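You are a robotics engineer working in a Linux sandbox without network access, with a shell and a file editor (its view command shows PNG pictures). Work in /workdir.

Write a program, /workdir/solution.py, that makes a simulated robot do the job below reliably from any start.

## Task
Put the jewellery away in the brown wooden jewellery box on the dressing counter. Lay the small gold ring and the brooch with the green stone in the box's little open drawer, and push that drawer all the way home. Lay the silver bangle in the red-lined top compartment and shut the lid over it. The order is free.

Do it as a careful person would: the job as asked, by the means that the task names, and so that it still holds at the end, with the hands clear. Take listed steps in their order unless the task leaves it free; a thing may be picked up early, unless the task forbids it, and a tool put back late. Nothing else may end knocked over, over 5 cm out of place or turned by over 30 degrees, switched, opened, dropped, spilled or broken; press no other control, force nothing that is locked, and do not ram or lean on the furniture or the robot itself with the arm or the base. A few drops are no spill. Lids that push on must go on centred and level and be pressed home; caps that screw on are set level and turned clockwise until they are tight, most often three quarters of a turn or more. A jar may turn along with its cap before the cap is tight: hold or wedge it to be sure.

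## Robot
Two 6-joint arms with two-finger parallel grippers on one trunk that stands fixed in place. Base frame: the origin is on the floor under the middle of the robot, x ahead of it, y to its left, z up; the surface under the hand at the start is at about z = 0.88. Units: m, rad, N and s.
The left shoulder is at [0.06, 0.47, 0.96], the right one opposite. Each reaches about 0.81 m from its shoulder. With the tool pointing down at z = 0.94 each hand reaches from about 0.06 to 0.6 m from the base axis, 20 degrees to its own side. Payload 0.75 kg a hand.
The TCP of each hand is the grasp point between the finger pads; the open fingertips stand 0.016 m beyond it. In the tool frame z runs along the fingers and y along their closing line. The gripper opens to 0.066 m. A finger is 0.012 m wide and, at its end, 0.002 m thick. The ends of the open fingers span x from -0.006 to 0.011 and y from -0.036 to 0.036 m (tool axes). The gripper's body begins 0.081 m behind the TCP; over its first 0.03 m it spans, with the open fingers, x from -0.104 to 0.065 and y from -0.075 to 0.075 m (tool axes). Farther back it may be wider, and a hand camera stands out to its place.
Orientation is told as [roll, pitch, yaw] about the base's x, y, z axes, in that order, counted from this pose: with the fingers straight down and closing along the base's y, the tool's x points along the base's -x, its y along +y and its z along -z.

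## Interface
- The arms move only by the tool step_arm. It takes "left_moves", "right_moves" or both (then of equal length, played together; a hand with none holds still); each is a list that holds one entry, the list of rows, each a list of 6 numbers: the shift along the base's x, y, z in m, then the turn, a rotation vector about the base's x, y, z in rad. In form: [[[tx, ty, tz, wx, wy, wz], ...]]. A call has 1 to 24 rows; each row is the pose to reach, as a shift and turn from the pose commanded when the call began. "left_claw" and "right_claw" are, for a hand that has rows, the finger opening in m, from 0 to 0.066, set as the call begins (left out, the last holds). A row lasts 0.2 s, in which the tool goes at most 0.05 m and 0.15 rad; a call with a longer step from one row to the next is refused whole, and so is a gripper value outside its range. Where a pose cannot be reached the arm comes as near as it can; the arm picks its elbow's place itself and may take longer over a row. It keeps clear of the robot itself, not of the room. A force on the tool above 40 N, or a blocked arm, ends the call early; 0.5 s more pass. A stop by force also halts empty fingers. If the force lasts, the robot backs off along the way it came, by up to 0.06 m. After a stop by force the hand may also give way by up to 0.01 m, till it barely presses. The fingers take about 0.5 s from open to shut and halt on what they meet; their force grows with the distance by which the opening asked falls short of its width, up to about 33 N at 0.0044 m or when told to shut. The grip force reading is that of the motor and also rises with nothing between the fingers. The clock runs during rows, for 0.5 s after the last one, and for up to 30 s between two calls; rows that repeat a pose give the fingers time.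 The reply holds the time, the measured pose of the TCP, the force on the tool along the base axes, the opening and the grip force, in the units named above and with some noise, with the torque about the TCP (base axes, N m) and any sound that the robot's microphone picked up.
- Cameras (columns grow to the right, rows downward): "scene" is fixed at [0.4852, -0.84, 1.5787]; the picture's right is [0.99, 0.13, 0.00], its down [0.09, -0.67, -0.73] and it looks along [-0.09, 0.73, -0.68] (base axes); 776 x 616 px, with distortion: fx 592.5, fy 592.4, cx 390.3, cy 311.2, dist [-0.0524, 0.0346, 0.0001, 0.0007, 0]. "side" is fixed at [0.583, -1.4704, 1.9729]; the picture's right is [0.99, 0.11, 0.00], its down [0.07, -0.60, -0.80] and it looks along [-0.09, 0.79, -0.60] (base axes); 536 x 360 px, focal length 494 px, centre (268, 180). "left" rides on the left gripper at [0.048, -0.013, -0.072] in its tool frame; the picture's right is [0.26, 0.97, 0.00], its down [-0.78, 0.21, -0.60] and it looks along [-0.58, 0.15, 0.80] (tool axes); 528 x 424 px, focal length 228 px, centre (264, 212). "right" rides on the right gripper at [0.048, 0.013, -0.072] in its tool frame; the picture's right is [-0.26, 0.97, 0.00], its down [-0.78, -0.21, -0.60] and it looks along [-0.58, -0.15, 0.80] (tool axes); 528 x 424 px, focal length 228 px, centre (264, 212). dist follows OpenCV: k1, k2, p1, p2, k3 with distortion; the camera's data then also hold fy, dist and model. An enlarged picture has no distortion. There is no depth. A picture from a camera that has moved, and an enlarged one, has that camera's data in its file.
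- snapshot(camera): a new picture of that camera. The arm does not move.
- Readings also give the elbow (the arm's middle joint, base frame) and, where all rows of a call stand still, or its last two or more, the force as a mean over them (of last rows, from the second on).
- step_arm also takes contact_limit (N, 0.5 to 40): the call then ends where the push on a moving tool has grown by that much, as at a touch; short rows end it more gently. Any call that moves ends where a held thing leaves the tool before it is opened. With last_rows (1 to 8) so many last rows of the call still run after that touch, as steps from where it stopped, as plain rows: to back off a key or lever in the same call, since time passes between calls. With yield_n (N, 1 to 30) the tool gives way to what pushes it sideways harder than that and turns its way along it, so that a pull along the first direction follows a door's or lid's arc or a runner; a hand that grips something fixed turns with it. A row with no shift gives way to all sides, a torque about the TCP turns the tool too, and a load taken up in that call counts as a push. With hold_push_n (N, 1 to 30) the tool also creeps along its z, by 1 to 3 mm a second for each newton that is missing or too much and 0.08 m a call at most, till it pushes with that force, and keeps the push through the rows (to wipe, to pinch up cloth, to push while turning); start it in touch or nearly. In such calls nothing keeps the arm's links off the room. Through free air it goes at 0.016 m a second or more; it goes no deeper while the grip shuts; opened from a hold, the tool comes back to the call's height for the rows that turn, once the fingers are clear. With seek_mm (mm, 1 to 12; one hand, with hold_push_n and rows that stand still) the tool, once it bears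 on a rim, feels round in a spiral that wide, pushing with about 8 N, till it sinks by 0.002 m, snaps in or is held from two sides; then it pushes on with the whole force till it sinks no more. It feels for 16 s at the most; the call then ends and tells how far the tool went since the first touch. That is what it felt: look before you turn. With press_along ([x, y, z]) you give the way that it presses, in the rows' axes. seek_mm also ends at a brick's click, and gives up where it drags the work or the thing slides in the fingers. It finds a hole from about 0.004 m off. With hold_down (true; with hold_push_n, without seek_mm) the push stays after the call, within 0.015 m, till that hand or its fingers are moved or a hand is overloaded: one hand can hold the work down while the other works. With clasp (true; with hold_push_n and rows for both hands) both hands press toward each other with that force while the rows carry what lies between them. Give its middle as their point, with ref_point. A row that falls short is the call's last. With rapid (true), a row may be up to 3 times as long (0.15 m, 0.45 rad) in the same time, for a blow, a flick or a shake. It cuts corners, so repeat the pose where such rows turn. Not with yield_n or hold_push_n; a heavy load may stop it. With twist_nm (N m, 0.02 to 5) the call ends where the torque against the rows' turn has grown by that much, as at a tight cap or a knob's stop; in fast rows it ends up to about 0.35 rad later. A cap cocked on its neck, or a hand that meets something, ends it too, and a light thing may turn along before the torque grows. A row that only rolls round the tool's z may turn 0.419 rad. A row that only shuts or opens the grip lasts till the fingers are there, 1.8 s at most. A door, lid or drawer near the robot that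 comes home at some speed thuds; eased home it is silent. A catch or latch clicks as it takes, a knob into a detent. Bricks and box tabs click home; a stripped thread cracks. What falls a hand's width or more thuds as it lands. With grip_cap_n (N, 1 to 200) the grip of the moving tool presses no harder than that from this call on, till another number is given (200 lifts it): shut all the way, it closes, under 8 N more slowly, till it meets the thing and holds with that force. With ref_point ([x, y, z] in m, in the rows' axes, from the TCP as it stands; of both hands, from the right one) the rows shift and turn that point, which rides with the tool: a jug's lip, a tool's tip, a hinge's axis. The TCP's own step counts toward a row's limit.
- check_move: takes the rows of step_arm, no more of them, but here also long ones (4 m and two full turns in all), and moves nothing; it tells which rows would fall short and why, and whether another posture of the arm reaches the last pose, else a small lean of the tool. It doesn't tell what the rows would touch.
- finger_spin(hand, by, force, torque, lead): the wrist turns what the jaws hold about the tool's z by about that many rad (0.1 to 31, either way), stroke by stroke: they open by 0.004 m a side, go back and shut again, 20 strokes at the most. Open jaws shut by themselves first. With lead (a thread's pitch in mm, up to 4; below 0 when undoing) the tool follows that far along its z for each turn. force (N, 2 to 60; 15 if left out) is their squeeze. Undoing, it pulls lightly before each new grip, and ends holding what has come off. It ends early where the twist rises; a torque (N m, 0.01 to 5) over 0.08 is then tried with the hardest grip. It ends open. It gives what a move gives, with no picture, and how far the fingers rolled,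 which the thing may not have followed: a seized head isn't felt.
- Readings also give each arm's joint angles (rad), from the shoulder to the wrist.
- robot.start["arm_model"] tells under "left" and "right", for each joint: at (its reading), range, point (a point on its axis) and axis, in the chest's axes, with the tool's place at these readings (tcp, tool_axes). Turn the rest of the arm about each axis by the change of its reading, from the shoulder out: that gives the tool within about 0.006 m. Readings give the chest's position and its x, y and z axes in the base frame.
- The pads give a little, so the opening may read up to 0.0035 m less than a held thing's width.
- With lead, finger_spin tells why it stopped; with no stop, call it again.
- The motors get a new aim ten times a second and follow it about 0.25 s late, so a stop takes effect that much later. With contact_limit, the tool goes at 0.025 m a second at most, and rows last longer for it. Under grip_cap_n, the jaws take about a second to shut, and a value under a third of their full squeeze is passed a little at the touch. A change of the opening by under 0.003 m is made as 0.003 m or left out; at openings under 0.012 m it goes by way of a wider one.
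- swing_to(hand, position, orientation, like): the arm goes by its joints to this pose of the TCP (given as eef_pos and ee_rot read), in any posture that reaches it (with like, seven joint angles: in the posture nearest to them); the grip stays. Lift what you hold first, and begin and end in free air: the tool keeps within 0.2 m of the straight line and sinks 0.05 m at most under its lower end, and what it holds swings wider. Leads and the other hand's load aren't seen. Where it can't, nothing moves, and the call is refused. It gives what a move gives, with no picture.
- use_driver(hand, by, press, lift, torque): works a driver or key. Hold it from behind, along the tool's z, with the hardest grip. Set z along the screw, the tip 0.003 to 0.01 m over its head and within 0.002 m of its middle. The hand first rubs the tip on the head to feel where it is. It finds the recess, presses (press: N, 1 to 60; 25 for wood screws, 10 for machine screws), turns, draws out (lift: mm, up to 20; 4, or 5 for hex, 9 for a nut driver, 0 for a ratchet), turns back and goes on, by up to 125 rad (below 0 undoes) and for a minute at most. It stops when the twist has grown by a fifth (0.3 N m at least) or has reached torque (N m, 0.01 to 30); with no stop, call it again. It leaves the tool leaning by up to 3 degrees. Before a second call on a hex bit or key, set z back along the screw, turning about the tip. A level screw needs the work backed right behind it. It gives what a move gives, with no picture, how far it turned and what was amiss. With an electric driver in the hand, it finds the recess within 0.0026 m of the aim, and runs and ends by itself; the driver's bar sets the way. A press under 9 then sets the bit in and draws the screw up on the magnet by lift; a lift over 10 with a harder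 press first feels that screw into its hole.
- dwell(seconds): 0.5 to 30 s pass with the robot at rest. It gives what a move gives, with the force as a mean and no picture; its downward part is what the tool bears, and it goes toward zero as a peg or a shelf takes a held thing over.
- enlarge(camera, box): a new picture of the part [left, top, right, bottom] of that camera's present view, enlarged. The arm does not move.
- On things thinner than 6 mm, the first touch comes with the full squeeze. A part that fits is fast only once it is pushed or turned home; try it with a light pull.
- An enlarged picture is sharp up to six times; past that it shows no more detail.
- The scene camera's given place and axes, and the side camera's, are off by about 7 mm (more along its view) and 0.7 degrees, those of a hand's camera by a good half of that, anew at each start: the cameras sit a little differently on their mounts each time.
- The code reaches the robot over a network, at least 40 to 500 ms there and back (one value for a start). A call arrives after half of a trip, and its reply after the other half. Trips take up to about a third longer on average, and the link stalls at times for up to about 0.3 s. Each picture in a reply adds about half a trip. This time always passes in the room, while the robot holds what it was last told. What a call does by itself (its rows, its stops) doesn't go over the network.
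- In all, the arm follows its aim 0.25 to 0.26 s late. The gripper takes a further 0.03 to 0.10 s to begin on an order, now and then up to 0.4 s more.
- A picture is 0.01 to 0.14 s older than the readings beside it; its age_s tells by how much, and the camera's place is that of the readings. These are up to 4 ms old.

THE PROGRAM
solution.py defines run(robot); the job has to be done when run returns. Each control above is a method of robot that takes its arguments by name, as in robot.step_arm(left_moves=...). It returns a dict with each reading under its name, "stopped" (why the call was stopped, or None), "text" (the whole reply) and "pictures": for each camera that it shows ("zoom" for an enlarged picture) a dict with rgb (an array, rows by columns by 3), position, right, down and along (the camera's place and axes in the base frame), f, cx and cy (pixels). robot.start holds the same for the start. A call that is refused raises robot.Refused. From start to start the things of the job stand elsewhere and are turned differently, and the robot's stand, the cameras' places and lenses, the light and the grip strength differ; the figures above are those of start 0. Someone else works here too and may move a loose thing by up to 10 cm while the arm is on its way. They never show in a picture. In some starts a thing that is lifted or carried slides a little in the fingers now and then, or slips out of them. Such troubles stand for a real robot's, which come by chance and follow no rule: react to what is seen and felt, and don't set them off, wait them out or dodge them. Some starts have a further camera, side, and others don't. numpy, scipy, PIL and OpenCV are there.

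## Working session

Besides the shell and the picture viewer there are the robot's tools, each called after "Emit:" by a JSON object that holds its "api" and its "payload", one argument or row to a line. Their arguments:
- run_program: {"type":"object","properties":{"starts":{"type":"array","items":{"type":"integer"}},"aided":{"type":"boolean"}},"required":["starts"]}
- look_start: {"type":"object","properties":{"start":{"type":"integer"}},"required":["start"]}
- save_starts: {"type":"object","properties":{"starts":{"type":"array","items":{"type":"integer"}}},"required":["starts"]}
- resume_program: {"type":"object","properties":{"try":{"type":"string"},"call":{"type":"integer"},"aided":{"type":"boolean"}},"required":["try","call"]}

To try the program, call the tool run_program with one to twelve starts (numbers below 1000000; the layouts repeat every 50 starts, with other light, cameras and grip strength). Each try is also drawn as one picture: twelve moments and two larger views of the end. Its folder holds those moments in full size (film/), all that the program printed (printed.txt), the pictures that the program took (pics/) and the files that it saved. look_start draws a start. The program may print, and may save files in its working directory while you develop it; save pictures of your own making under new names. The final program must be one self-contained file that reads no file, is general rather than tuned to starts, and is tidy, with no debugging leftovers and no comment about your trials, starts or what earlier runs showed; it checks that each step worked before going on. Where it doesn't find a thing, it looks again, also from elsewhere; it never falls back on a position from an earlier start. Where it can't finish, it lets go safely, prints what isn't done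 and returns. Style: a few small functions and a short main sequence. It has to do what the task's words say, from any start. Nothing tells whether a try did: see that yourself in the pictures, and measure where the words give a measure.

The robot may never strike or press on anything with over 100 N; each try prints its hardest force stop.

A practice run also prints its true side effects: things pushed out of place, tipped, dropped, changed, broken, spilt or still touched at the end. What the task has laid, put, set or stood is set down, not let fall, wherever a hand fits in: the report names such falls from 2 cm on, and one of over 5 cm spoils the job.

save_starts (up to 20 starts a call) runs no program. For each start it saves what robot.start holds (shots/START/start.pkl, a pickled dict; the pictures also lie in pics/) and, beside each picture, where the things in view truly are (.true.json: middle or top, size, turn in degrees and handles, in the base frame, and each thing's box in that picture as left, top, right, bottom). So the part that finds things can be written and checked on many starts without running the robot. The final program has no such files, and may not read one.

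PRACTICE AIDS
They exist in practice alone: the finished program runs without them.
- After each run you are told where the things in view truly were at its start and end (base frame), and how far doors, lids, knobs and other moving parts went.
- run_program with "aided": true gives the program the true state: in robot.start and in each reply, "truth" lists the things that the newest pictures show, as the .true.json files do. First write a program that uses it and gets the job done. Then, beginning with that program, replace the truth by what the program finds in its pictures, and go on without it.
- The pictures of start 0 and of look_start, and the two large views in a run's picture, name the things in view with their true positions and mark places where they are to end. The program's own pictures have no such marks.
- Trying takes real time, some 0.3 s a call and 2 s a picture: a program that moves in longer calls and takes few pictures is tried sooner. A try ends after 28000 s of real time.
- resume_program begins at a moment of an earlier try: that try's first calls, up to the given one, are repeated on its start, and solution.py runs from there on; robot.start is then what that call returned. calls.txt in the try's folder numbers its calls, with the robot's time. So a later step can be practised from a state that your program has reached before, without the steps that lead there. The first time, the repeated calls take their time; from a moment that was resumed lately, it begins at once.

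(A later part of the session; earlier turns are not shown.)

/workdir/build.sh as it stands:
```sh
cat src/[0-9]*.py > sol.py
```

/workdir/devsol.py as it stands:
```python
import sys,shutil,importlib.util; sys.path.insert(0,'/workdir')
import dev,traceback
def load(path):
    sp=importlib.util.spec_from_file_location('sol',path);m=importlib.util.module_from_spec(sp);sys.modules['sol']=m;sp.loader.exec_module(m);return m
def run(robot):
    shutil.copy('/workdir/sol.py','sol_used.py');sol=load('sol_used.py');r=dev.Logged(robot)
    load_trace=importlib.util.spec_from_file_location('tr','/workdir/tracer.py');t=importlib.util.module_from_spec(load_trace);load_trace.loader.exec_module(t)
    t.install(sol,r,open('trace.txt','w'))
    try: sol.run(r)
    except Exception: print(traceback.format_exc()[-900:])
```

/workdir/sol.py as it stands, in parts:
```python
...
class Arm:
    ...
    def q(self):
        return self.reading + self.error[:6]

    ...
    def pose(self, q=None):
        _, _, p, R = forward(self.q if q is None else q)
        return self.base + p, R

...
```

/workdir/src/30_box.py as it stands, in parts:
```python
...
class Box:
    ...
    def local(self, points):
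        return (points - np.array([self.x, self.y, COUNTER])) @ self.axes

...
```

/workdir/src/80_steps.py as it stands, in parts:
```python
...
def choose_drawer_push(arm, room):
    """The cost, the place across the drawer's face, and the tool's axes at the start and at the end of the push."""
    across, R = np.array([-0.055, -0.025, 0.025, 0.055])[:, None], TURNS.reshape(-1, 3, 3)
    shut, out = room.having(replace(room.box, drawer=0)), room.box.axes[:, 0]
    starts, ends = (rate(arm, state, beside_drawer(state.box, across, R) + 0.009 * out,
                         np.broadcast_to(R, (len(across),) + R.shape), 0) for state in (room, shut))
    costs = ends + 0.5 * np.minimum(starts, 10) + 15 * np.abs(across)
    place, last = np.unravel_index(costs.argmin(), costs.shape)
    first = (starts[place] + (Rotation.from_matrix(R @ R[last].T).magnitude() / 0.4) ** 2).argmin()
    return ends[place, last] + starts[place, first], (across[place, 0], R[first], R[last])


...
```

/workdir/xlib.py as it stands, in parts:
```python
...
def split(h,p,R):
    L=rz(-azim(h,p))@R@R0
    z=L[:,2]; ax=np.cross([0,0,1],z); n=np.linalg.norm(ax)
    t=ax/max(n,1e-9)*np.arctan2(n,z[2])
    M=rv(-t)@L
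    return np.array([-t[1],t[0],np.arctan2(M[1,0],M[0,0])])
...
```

```bash
cd /workdir; sed -i 's/costs = ends + 0.5 \* np.minimum(starts, 10) + 15 \* np.abs(across)$/& + 2 * (1 + R[:, 2, 2])/' src/80_steps.py; sh build.sh
cat > tracer.py <<'E'
"""wraps sol's functions to write a trace (dev only)"""
import numpy as np,time,traceback,pickle
def install(sol,r,out):
    np.set_printoptions(precision=1,suppress=True,linewidth=220)
    mm=lambda v:(np.asarray(v)*1e3).round(1)
    def log(*a): print('%3d %5.1f'%(r.n,r.last['clock']),*a,file=out,flush=True)
    def wrap(o,name,after=None,before=None):
        if not hasattr(o,name): return
        f=getattr(o,name)
        def g(*a,**k):
            if before: before(*a,**k)
            try: v=f(*a,**k)
            except sol.Trouble as t:
                if not hasattr(t,'told'): log('TROUBLE in',name,t);t.told=1
                raise
            if after: after(v,*a,**k)
            return v
        setattr(o,name,g)
    def tr(name):
        t=r.truth.get(name);return '' if not t else ('T',mm(t['centre']),'tilt %s'%t.get('tilt'),t.get('now',''))
    def trbox():
        T=r.truth
        if 'jewellery box' not in T: return ''
        return 'T',mm(T['jewellery box']['centre'][:2]),(T['jewellery box']['yaw']-90)%360,T.get('jewellery box drawer',{}).get('now'),T.get('jewellery box lid',{}).get('now')
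    def box(b): return mm([b.x,b.y]),'yaw %.1f drawer %.1f lid %.1f'%(np.degrees(b.yaw)%360,b.drawer*1e3,np.degrees(b.lid))
    def ang(R):
        y,p,x=sol.Rotation.from_matrix(R@sol.DOWN).as_euler('ZXY',degrees=True);return '(yaw %.0f roll %.0f pitch %.0f)'%(y,p,x)
    st={'shares':[],'spots':[]}
    def heard(v,a,*x,**k):
        for l in r.last['text'].split('\n'):
            if l.startswith('heard'): log('HEARD',l)
    wrap(sol.Arm,'send',heard)
    wrap(sol.Arm,'move',lambda v,a,path,*x,**k:log('    mv',a.name[0],len(path),'tip',mm(a.pose()[0]),'e',mm(a.pose()[0]-a.pose(path[-1])[0]),'F',np.round(r.last[a.name+'_contact_force']),'tq %.1f bend %.2f'%(a.lifting_torque,a.q[2])))
    wrap(sol.Arm,'grip',lambda v,a,w:w or log('    grip',a.opening,r.last[a.name+'_finger_force']))
    wrap(sol.Arm,'see_box',lambda v,a,*x,**k:log('  see_box',a.name[0],st['shares'],'dtip',mm(a.pose()[0]-st['p']),*box(v),*trbox()),lambda a,*x,**k:st.update(p=a.pose()[0],shares=[]))
    wrap(sol,'fit_outline',lambda v,*a,**k:st['shares'].append(round(float(v[2]),2)))
    wrap(sol,'fit_box',lambda v,*a,**k:log('box',*box(v[0]),'share %.2f'%v[1],*trbox()))
    wrap(sol,'spot_piece',lambda v,*a,**k:st['spots'].extend(v))
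    top=lambda:[(round(s,2),mm(p).round().astype(int).tolist()) for s,p in sorted(st['spots'],key=lambda x:-x[0])[:2]]
    clear=lambda *a,**k:st.update(spots=[])
    wrap(sol,'search',lambda v,view,b,kind,*a:log('  search',kind.name,None if v is None else mm(v),top(),*tr(kind.name)),clear)
    wrap(sol,'sight',lambda v,view,kind,place,*a:log('  sight',kind.name,None if v is None else mm(v-place),top()[:1],*tr(kind.name)),clear)
    wrap(sol,'feel',lambda v,a,p,*x,**k:log('  feel off',mm(v-p)))
    wrap(sol,'cheapest',lambda v,c,what:c.min()>2.5 and log('  cost',what,'%.1f'%c.min()))
    wrap(sol,'take',lambda v,a,*x:log('took',mm(a.load.middle),a.opening),lambda a,room,kind,place,middle,R:log('TAKE',a.name,kind.name,mm(place),mm(middle[1]),ang(R)))
    wrap(sol,'choose_laying',lambda v,a,room,*x:log('LAY',a.name,mm(v[0]),'local',mm(room.box.local(v[0])),ang(v[1]),'askew %.0f'%np.degrees(v[2])))
    wrap(sol,'push_drawer',None,lambda a,room,across,f,l:log('DRAWER',a.name,across,ang(f),ang(l)))
    wrap(sol,'hold_down',None,lambda a,room,p,R:log('HOLD',a.name,mm(room.box.local(p)),ang(R)))
    wrap(sol,'lower_lid',None,lambda a,room,across,R:log('LID',a.name,across,ang(R)))
    for n in('find_path','lay_in_box','set_on_counter','check_hold'): wrap(sol,n)
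    for n in('survey','stow','shut_lid','shut_drawer','find'): wrap(sol.Job,n)
    def keep(job,*a):
        for o in(job,*job.arms): o.robot=None
        pickle.dump(job,open('ck_%03d.pkl'%r.n,'wb'))
        for o in(job,*job.arms): o.robot=r
    wrap(sol.Job,'attempt',None,keep)
E
cp devsol.py solution.py
```

```text
(no output)
```

Emit:
{"api": "run_program", "payload": {
  "starts": [0,14,22],
  "aided": true
}}

```text
start 0: the program ran to its end; ended at 534 s after 355 calls; force stops 0; side effects: jewel box was pushed out of place; ring dish was pushed out of place; picture: runs/009_start0/film.png
truly, at the start (base frame, m): ring middle [0.575, -0.395, 0.887], turned 180.0 degrees; jewel box drawer top [0.35, -0.015, 0.891], turned -46.0 degrees; brooch middle [0.552, -0.357, 0.887], turned -160.0 degrees; jewellery box drawer middle [0.35, -0.015, 0.895], slid to 0.06 (shut 0.0, open 0.06); bangle middle [0.56, -0.46, 0.888], turned 180.0 degrees; jewel box top [0.396, 0.03, 0.919], turned -46.0 degrees; jewellery box lid middle [0.43, 0.063, 1.0], turned to 85.0 degrees (shut 0.0, open 85.0); gel brush middle [0.522, -0.18, 0.888], turned -178.0 degrees; heated roller middle [0.57, 0.46, 0.91], turned 180.0 degrees; jewellery box middle [0.396, 0.03, 0.914], turned -46.0 degrees; nail tip card middle [0.568, -0.14, 0.885], turned -90.0 degrees; nail gel pot middle [0.59, -0.235, 0.891], turned 180.0 degrees; heated roller set switch middle [0.624, 0.451, 0.9], slid to -0.0 (shut 0.0, open 0.012); straightener arm middle [0.635, 0.59, 0.926], turned to -0.0 degrees (shut 0.0, open 8.0); heated roller middle [0.673, 0.467, 0.95], turned 180.0 degrees; heated roller middle [0.673, 0.415, 0.95], turned 180.0 degrees
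truly, at the end (base frame, m): ring middle [0.454, -0.383, 0.894], turned -157.0 degrees; jewel box drawer top [0.456, -0.393, 0.891], turned -90.0 degrees; brooch middle [0.477, -0.443, 0.894], turned 99.0 degrees; jewellery box drawer middle [0.456, -0.393, 0.895], slid to 0.0332 (shut 0.0, open 0.06); bangle middle [0.498, -0.429, 0.923], turned 134.0 degrees; jewel box top [0.493, -0.393, 0.919], turned -90.0 degrees; jewellery box lid middle [0.49, -0.393, 0.953], turned to -0.0 degrees (shut 0.0, open 85.0); toothpaste pump pump middle [0.565, -0.827, 1.027], slid to -0.0 (shut 0.0, open 0.012); rinse bowl middle [0.568, -0.645, 0.91], turned 180.0 degrees; hair dryer filter grille middle [0.56, 0.762, 0.924], turned to -0.0 degrees (shut 0.0, open 110.0)
truly, parts that move: jewellery box drawer slides from 0 (shut) to 60 (open) mm: 60 at the start, 31 to 60 on the way, 33.2 at the end; jewellery box lid turns from 0 (shut) to 85 (open) degrees: 85 at the start, -0 to 85 on the way, -0 at the end; heated roller set switch slides from 0 (shut) to 12 (open) mm: -0 at the start, -0 to -0 on the way, -0 at the end; straightener arm turns from 0 (shut) to 8 (open) degrees: -0 at the start, -0 to -0 on the way, -0 at the end; heated roller set lid turns from 0 (shut) to 95 (open) degrees: -0 at the start, -0 to -0 on the way, -0 at the end; toothpaste pump pump slides from 0 (shut) to 12 (open) mm: -0 at the start, -0 to -0 on the way, -0 at the end; wax warmer dial turns from 0 (shut) to 120 (open) degrees: 0 at the start, 0 to 0 on the way, 0 at the end; wax warmer lid turns from 0 (shut) to 105 (open) degrees: -0 at the start, -0 to -0 on the way, -0 at the end
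Trouble: the bangle is not where it was.
Trouble: the ring is not to be seen.
Trouble: the ring is not in the hand.
Trouble: the ring is not where it was.
Trouble: the ring is not to be seen.
Trouble: the ring is not to be seen.
Trouble: the ring is not to be seen.
Not done: lay the ring in the box; shut the lid; shut the drawer.

start 14: the program ran to its end; ended at 274 s after 157 calls; force stops 0; side effects: none; picture: runs/009_start14/film.png
truly, at the start (base frame, m): ring middle [0.525, -0.295, 0.887], turned 180.0 degrees; jewel box drawer top [0.297, -0.049, 0.891], turned -61.0 degrees; brooch middle [0.502, -0.257, 0.887], turned -160.0 degrees; jewellery box drawer middle [0.297, -0.049, 0.895], slid to 0.06 (shut 0.0, open 0.06); bangle middle [0.51, -0.36, 0.888], turned -180.0 degrees; jewel box top [0.353, -0.017, 0.919], turned -60.0 degrees; jewellery box lid middle [0.395, 0.007, 1.0], turned to 85.0 degrees (shut 0.0, open 85.0); trinket dish middle [0.51, -0.315, 0.887], turned -90.0 degrees; heated roller middle [0.52, 0.56, 0.91], turned -180.0 degrees; ultrasonic start button middle [0.584, -0.335, 0.918], slid to -0.0 (shut 0.0, open 0.003); ultrasonic cleaner lid middle [0.656, -0.315, 0.993], turned to -0.0 degrees (shut 0.0, open 105.0); gel brush middle [0.472, -0.08, 0.888], turned -178.0 degrees; face cloth middle [0.514, 0.32, 0.886], its own corners [[0.561, 0.421, 0.883], [0.56, 0.42, 0.889], [0.552, 0.223, 0.889], [0.558, 0.222, 0.883]], 54% lying open; nail gel pot middle [0.54, -0.135, 0.891], turned 180.0 degrees; jewellery box middle [0.353, -0.017, 0.914], turned -60.0 degrees; heated roller middle [0.623, 0.463, 0.95], turned 180.0 degrees
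truly, at the end (base frame, m): ring middle [0.36, -0.047, 0.894], turned -130.0 degrees; jewel box drawer top [0.353, -0.017, 0.891], turned -62.0 degrees; brooch middle [0.336, -0.002, 0.894], turned -83.0 degrees; jewellery box drawer middle [0.353, -0.017, 0.895], slid to 0.0 (shut 0.0, open 0.06); bangle middle [0.365, -0.03, 0.923], turned -125.0 degrees; jewel box top [0.357, -0.015, 0.919], turned -62.0 degrees; jewellery box lid middle [0.354, -0.016, 0.953], turned to -0.0 degrees (shut 0.0, open 85.0); rinse bowl middle [0.518, -0.545, 0.91], turned -180.0 degrees; heated roller middle [0.52, 0.56, 0.91], turned -180.0 degrees; night guard middle [0.532, -0.655, 0.885], turned -100.0 degrees
truly, parts that move: jewellery box drawer slides from 0 (shut) to 60 (open) mm: 60 at the start, -0 to 60 on the way, 0 at the end; jewellery box lid turns from 0 (shut) to 85 (open) degrees: 85 at the start, -0 to 85 on the way, -0 at the end; ultrasonic start button slides from 0 (shut) to 3 (open) mm: -0 at the start, -0 to -0 on the way, -0 at the end; ultrasonic cleaner lid turns from 0 (shut) to 105 (open) degrees: -0 at the start, -0 to -0 on the way, -0 at the end; heated roller set switch slides from 0 (shut) to 12 (open) mm: -0 at the start, -0 to -0 on the way, -0 at the end; facial steamer switch slides from 0 (shut) to 12 (open) mm: 0 at the start, 0 to 0 on the way, 0 at the end; heated roller set lid turns from 0 (shut) to 95 (open) degrees: -0 at the start, -0 to -0 on the way, -0 at the end; nail lamp button slides from 0 (shut) to 3 (open) mm: -0 at the start, -0 to -0 on the way, -0 at the end
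The jewellery is put away.

start 22: the program ran to its end; ended at 522 s after 303 calls; force stops 0; side effects: none; picture: runs/009_start22/film.png
truly, at the start (base frame, m): ring middle [0.575, -0.195, 0.887], turned 180.0 degrees; jewel box drawer top [0.368, 0.218, 0.891], turned 122.0 degrees; brooch middle [0.552, -0.157, 0.887], turned -160.0 degrees; jewellery box drawer middle [0.369, 0.218, 0.895], slid to 0.06 (shut 0.0, open 0.06); bangle middle [0.56, -0.26, 0.888], turned -180.0 degrees; jewel box top [0.314, 0.184, 0.919], turned 122.0 degrees; jewellery box lid middle [0.274, 0.159, 1.0], turned to 85.0 degrees (shut 0.0, open 85.0); jewellery box middle [0.314, 0.184, 0.914], turned 122.0 degrees; toothpaste pump pump middle [0.565, -0.627, 1.027], slid to -0.0 (shut 0.0, open 0.012); wax pot middle [0.565, 0.23, 0.908], turned -90.0 degrees; rinse bowl middle [0.568, -0.445, 0.91], turned -180.0 degrees; toothpaste pump middle [0.57, -0.63, 0.943], turned -120.0 degrees; gel brush middle [0.522, 0.02, 0.888], turned -178.0 degrees; nail tip card middle [0.568, 0.06, 0.885], turned -90.0 degrees; night guard middle [0.582, -0.555, 0.885], turned -100.0 degrees; wax warmer dial middle [0.622, 0.23, 0.91], turned to 0.0 degrees (shut 0.0, open 120.0)
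truly, at the end (base frame, m): ring middle [0.299, 0.21, 0.894], turned 109.0 degrees; brooch middle [0.323, 0.165, 0.894], turned 167.0 degrees; jewellery box drawer middle [0.298, 0.174, 0.895], slid to 0.0 (shut 0.0, open 0.06); bangle middle [0.301, 0.155, 0.923], turned 113.0 degrees; jewel box top [0.294, 0.172, 0.919], turned 118.0 degrees; jewellery box lid middle [0.297, 0.174, 0.953], turned to -0.0 degrees (shut 0.0, open 85.0); toothpaste pump pump middle [0.565, -0.627, 1.027], slid to -0.0 (shut 0.0, open 0.012); toothpaste pump middle [0.57, -0.63, 0.943], turned -120.0 degrees
truly, parts that move: jewellery box drawer slides from 0 (shut) to 60 (open) mm: 60 at the start, -0 to 60 on the way, 0 at the end; jewellery box lid turns from 0 (shut) to 85 (open) degrees: 85 at the start, -0 to 85 on the way, -0 at the end; toothpaste pump pump slides from 0 (shut) to 12 (open) mm: -0 at the start, -0 to -0 on the way, -0 at the end; wax warmer dial turns from 0 (shut) to 120 (open) degrees: 0 at the start, 0 to 0 on the way, 0 at the end; wax warmer lid turns from 0 (shut) to 105 (open) degrees: -0 at the start, -0 to -0 on the way, -0 at the end; nail lamp button slides from 0 (shut) to 3 (open) mm: -0 at the start, -0 to -0 on the way, -0 at the end; ultrasonic start button slides from 0 (shut) to 3 (open) mm: -0 at the start, -0 to -0 on the way, -0 at the end; ultrasonic cleaner lid turns from 0 (shut) to 105 (open) degrees: -0 at the start, -0 to -0 on the way, -0 at the end
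Trouble: the fingers met nothing.
The jewellery is put away.
```

```bash
cd /workdir; grep -v ' mv ' runs/009_start0/trace.txt | cut -c1-200 | head -95
```

```text
  5   6.6 box [401.6   9. ] yaw 224.0 drawer 58.9 lid 85.0 share 0.92 T [396.  30.] 224.0 0.06 85.0
  9  16.1   see_box r [0.9] dtip [  5.7 -24.8  -3.4] [401.5   9.2] yaw 223.9 drawer 60.0 lid 85.0 T [396.  30.] 224.0 0.06 85.0
 12  20.5   search bangle [ 568.7 -504.6  882. ] [(0.64, [569, -505, 886]), (0.58, [553, -485, 886])] T [ 560. -460.  888.] tilt 0 
 12  20.5   search brooch [ 546.4 -384.2  882. ] [(0.9, [546, -384, 885]), (0.09, [582, -524, 885])] T [ 552. -357.  887.] tilt 0 
 12  20.5   search ring [ 568.9 -422.7  882. ] [(0.9, [569, -423, 885]), (0.4, [547, -386, 885])] T [ 575. -395.  887.] tilt 0 
 12  20.5   cost take the bangle 2.5
 12  20.5 TAKE right bangle [ 568.7 -504.6  882. ] 32.0 (yaw -150 roll 0 pitch 22)
 15  28.0   sight bangle None [(0.39, [553, -487, 886])] T [ 560. -460.  888.] tilt 0 
 15  28.0 TROUBLE in take the bangle is not where it was
 18  33.0 box [401.6   9. ] yaw 224.0 drawer 58.9 lid 85.0 share 0.92 T [396.  30.] 224.0 0.06 85.0
 21  37.9   search bangle [ 552.1 -483.   882. ] [(0.73, [552, -483, 886]), (0.42, [628, -367, 886])] T [ 560. -460.  888.] tilt 0 
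 21  37.9   search brooch None [(0.08, [524, -491, 885]), (0.07, [524, -468, 885])] T [ 552. -357.  887.] tilt 0 
 21  37.9   search ring [ 567.4 -416.5  882. ] [(0.94, [567, -416, 885]), (0.24, [650, -398, 885])] T [ 575. -395.  887.] tilt 0 
 21  37.9 TAKE right bangle [ 552.1 -483.   882. ] 32.0 (yaw -150 roll 0 pitch 22)
 24  46.1   sight bangle [-0.9  3.8  0. ] [(0.41, [571, -471, 886])] T [ 560. -460.  888.] tilt 0 
 28  49.1   sight bangle [1.2 1.1 0. ] [(0.43, [568, -461, 886])] T [ 560. -460.  888.] tilt 0 
 32  52.6   feel off [0.  0.  3.3]
 34  53.4   sight bangle [0.6 1.  0. ] [(0.34, [553, -477, 890])] T [ 560. -460.  888.] tilt 0 
 35  54.8     grip 0.0072 32.5
 36  56.1 took [-0.3 32.  -2.9] 0.0072
 36  56.1 LAY right [415.4  -5.4 919. ] local [-0. 20. 39.] (yaw -150 roll 8 pitch 30) askew 10
 40  72.0   sight bangle None [(0.12, [19, -11, 0])] T [408.  19. 978.] tilt 7 
 40  72.0   see_box r [0.84] dtip [-3.9  2.  -3. ] [401.7   8.3] yaw 223.6 drawer 58.9 lid 85.0 T [396.  30.] 224.0 0.06 85.0
 45  76.1   sight bangle None [(0.1, [52, -40, 0])] T [411.  16. 964.] tilt 8 
 45  76.1   see_box r [0.79] dtip [-0.   0.3 -0.5] [401.6   8.1] yaw 223.4 drawer 58.9 lid 85.0 T [396.  30.] 224.0 0.06 85.0
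 54  87.7   see_box r [0.91] dtip [0.1 0.2 0.7] [401.5   8. ] yaw 223.4 drawer 58.3 lid 85.0 T [396.  30.] 224.0 0.06 85.0
 54  87.7   search bangle [416.5  -6.7 919. ] [(0.49, [416, -7, 924]), (0.42, [318, -16, 886])] T [411.  16. 923.] tilt 0 
 54  87.7   search brooch None [(0.17, [393, -1, 885]), (0.17, [423, -34, 885])] T [ 553. -358.  887.] tilt 0 
 54  87.7   search ring None [(0.33, [286, -11, 885]), (0.33, [288, -13, 894])] T [ 576. -396.  887.] tilt 0 
 57  96.8   search brooch [ 552.9 -383.9  882. ] [(0.93, [553, -384, 885]), (0.06, [591, -279, 885])] T [ 553. -358.  887.] tilt 0 
 57  96.8   search ring [ 575.1 -423.2  882. ] [(0.84, [575, -423, 885]), (0.49, [556, -385, 885])] T [ 576. -396.  887.] tilt 0 
 57  96.8 TAKE right brooch [ 552.9 -383.9  882. ] 0.0 (yaw 105 roll 0 pitch -7)
 60 103.4   sight brooch [-1.9  5.4  0. ] [(0.61, [551, -378, 885])] T [ 553. -358.  887.] tilt 0 
 62 104.6   sight brooch [-0.5  0.3  0. ] [(0.7, [551, -378, 885])] T [ 553. -358.  887.] tilt 0 
 67 108.6   feel off [0.  0.  1.8]
 69 109.4   sight brooch [ 0.9 -1.3  0. ] [(0.8, [552, -380, 887])] T [ 553. -358.  887.] tilt 0 
 70 110.7     grip 0.0345 32.6
 71 112.0 took [ 1.7  0.  -2.5] 0.0345
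 71 112.0 LAY right [357.8 -60.8 891. ] local [79.1 20.  11. ] (yaw 45 roll 0 pitch -7) askew 0
 73 118.7   sight brooch [-1.7  1.5  0. ] [(0.72, [-2, 2, 0])] T [351. -44. 950.] tilt 1 
 73 118.7   see_box r [0.83] dtip [ 0.3 -2.6 -0.6] [401.6   9.2] yaw 223.1 drawer 57.5 lid 85.0 T [396.  30.] 224.0 0.06 85.0
 77 121.9   sight brooch [-1.3  0.6  0. ] [(0.66, [-1, 1, 0])] T [350. -39. 932.] tilt 1 
 77 121.9   see_box r [0.77] dtip [-0.6  1.2 -0. ] [401.8   8.7] yaw 223.1 drawer 57.5 lid 85.0 T [396.  30.] 224.0 0.06 85.0
 86 134.6   see_box r [0.88] dtip [-1.   0.3  2.1] [402.2   8.7] yaw 223.6 drawer 58.7 lid 85.0 T [396.  30.] 224.0 0.06 85.0
 86 134.6   search brooch [355.3 -66.  891. ] [(0.43, [355, -66, 894]), (0.43, [357, -66, 885])] T [351. -44. 894.] tilt 0 
 86 134.6   search ring None [(0.42, [356, -68, 922]), (0.4, [360, -67, 894])] T [ 582. -395.  887.] tilt 0 
 89 140.7   search ring [ 579.6 -422.4  882. ] [(0.91, [580, -422, 885]), (0.18, [652, -422, 885])] T [ 582. -395.  887.] tilt 0 
 89 140.7 TAKE right ring [ 579.6 -422.4  882. ] 0.0 (yaw -30 roll 0 pitch -22)
 92 146.8   sight ring [1.6 1.5 0. ] [(0.97, [581, -421, 885])] T [ 582. -395.  887.] tilt 0 
 94 147.9   sight ring [1.2 0.  0. ] [(0.98, [582, -421, 885])] T [ 582. -395.  887.] tilt 0 
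 98 151.1   feel off [0. 0. 4.]
100 151.9   sight ring [-3.5  2.7  0. ] [(0.99, [579, -418, 889])] T [ 582. -395.  887.] tilt 0 
103 154.0   sight ring [-0.3 -0.3  0. ] [(0.99, [579, -418, 889])] T [ 582. -395.  887.] tilt 0 
108 158.0   feel off [0.  0.  0.2]
110 158.7   sight ring [0.2 0.6 0. ] [(0.97, [579, -418, 889])] T [ 582. -395.  887.] tilt 0 
111 160.0     grip 0.0221 33.6
112 161.4 took [ 0.6  0.  -1.8] 0.0221
112 161.4 LAY right [326.9 -21.5 891. ] local [ 75.4 -30.   11. ] (yaw 45 roll 0 pitch -15) askew 8
114 168.2   sight ring [0.2 1.3 0. ] [(0.53, [0, 1, 0])] T [324.   3. 950.] tilt 8 
114 168.2   see_box r [0.87] dtip [ 0.4 -2.2 -2.5] [402.2   9.6] yaw 223.6 drawer 59.2 lid 85.0 T [396.  30.] 224.0 0.06 85.0
118 171.6   sight ring [ 1.7 -0.7  0. ] [(0.32, [2, -1, 0])] T [324.   2. 931.] tilt 8 
118 171.6   see_box r [0.81] dtip [-0.1  0.9  0.1] [402.2   9.2] yaw 223.7 drawer 59.3 lid 85.0 T [396.  30.] 224.0 0.06 85.0
128 184.1   see_box r [0.89] dtip [-0.   0.6  2.2] [402.1   8.8] yaw 223.4 drawer 59.5 lid 85.0 T [396.  30.] 224.0 0.06 85.0
128 184.1   search ring None [(0.39, [356, -69, 922]), (0.35, [327, -20, 894])] T [321.   1. 894.] tilt 0 
133 194.7   see_box r [0.87] dtip [-0.2  0.   1. ] [402.2   8.8] yaw 223.5 drawer 58.5 lid 85.0 T [396.  30.] 224.0 0.06 85.0
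133 194.7   search ring None [(0.37, [327, -21, 894]), (0.36, [326, -19, 885])] T [321.   1. 894.] tilt 0 
136 199.3   search ring None [] T [321.   1. 894.] tilt 0 
139 202.5   search ring None [(0.32, [521, -227, 894]), (0.22, [367, -118, 922])] T [321.   1. 894.] tilt 0 
143 211.7   see_box l [0.88] dtip [  7.1 -13.1   3.2] [401.8   9.2] yaw 223.8 drawer 57.2 lid 85.0 T [396.  30.] 224.0 0.06 85.0
146 217.1   search ring None [(0.11, [246, 165, 885]), (0.06, [248, 261, 885])] T [321.   1. 894.] tilt 0 
149 219.9   search ring None [(0.09, [237, 469, 885]), (0.09, [237, 453, 885])] T [321.   1. 894.] tilt 0 
153 226.3   search ring None [(0.23, [660, -418, 885]), (0.21, [663, -470, 885])] T [321.   1. 894.] tilt 0 
156 229.2   search ring None [(0.21, [524, -229, 885]), (0.14, [570, -260, 885])] T [321.   1. 894.] tilt 0 
159 231.8   search ring None [(0.39, [428, 19, 894]), (0.39, [437, -2, 922])] T [321.   1. 894.] tilt 0 
163 240.9   search ring None [(0.12, [672, 301, 885]), (0.1, [643, 300, 885])] T [321.   1. 894.] tilt 0 
166 243.8   search ring None [(0.37, [657, 436, 885]), (0.18, [653, 478, 885])] T [321.   1. 894.] tilt 0 
166 243.8 TROUBLE in find the ring is not to be seen
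169 247.8 box [401.2   8.8] yaw 223.9 drawer 57.7 lid 85.0 share 0.92 T [396.  30.] 224.0 0.06 85.0
172 253.9   see_box r [0.89] dtip [ 0.  -1.  -0.3] [401.2   9.3] yaw 223.7 drawer 58.4 lid 85.0 T [396.  30.] 224.0 0.06 85.0
172 253.9   search ring None [(0.43, [326, -19, 885]), (0.43, [326, -21, 894])] T [321.   1. 894.] tilt 0 
177 264.9   see_box l [0.88] dtip [-0.6 -0.9 -0.9] [401.5   9.7] yaw 223.7 drawer 57.5 lid 85.0 T [396.  30.] 224.0 0.06 85.0
177 264.9   search ring [286.1 -14.8 891. ] [(0.47, [284, -14, 885]), (0.45, [286, -15, 894])] T [321.   1. 894.] tilt 0 
178 271.8 TAKE right ring [286.1 -14.8 891. ] 0.0 (yaw 105 roll 0 pitch -15)
181 279.1   sight ring [-3.4 12.   0. ] [(0.28, [310, -20, 894])] T [321.   1. 894.] tilt 0 
185 281.9   sight ring [-0.5  2.9  0. ] [(0.3, [282, 0, 894])] T [321.   3. 894.] tilt 0 
189 285.3   feel off [0.  0.  5.6]
191 286.1   sight ring [ 5.6 16.1  0. ] [(0.26, [288, 16, 900])] T [322.   6. 894.] tilt 0 
195 289.3   sight ring [-4.  -6.4  0. ] [(0.38, [323, -5, 900])] T [321.  16. 894.] tilt 0 
200 292.7   sight ring [0.6 2.2 0. ] [(0.41, [284, 12, 900])] T [320.  16. 894.] tilt 0 
207 298.4   feel off [ 0.   0.  -0.1]
209 299.4   sight ring None [(0.23, [284, 16, 900])] T [321.  18. 894.] tilt 0 
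210 300.7     grip 0.0032 33.3
210 300.7 TROUBLE in check_hold the ring is not in the hand
211 302.1 LAY right [ 424. -250.  880.] local [163.2 203.2   0. ] (yaw 75 roll 0 pitch -15) askew 1
217 311.6   feel off [ 0.  0. 17.]
```

View /workdir/runs/009_start0/film.png

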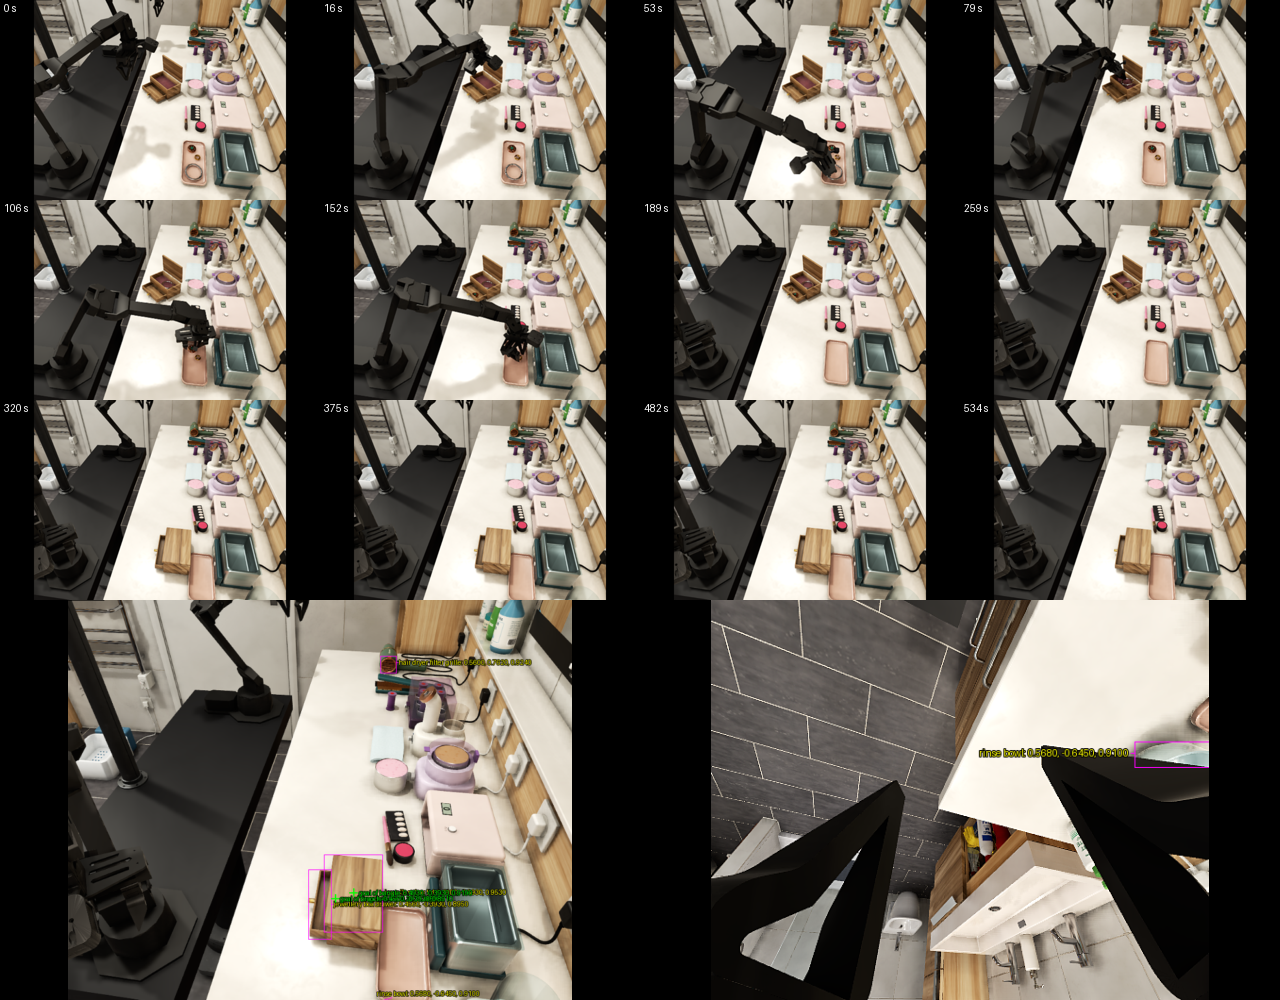

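```bash
cd /workdir; ls; wc -l src/*.py
```

```text
__pycache__
boxfit0.py
build.sh
dev.py
devsol.py
exp.py
m.py
mont.py
o1.txt
o2.txt
pics
runs
shots
sol.py
solution.py
src
src_v1
start0
summ.py
t1.py
t10.py
t11.py
t12.py
t13.py
t14.py
t15.py
t16.py
t17.py
t18.py
t19.py
t2.py
t20.py
t3.py
t4.py
t5.py
t6.py
t7.py
t8.py
t9.py
tracer.py
v
vis0.py
xlib.py
   51 src/10_head.py
   94 src/20_pictures.py
  211 src/30_box.py
   89 src/40_pieces.py
  241 src/50_arm.py
   74 src/60_room.py
  167 src/70_plan.py
  238 src/80_steps.py
  182 src/90_main.py
 1347 total
```

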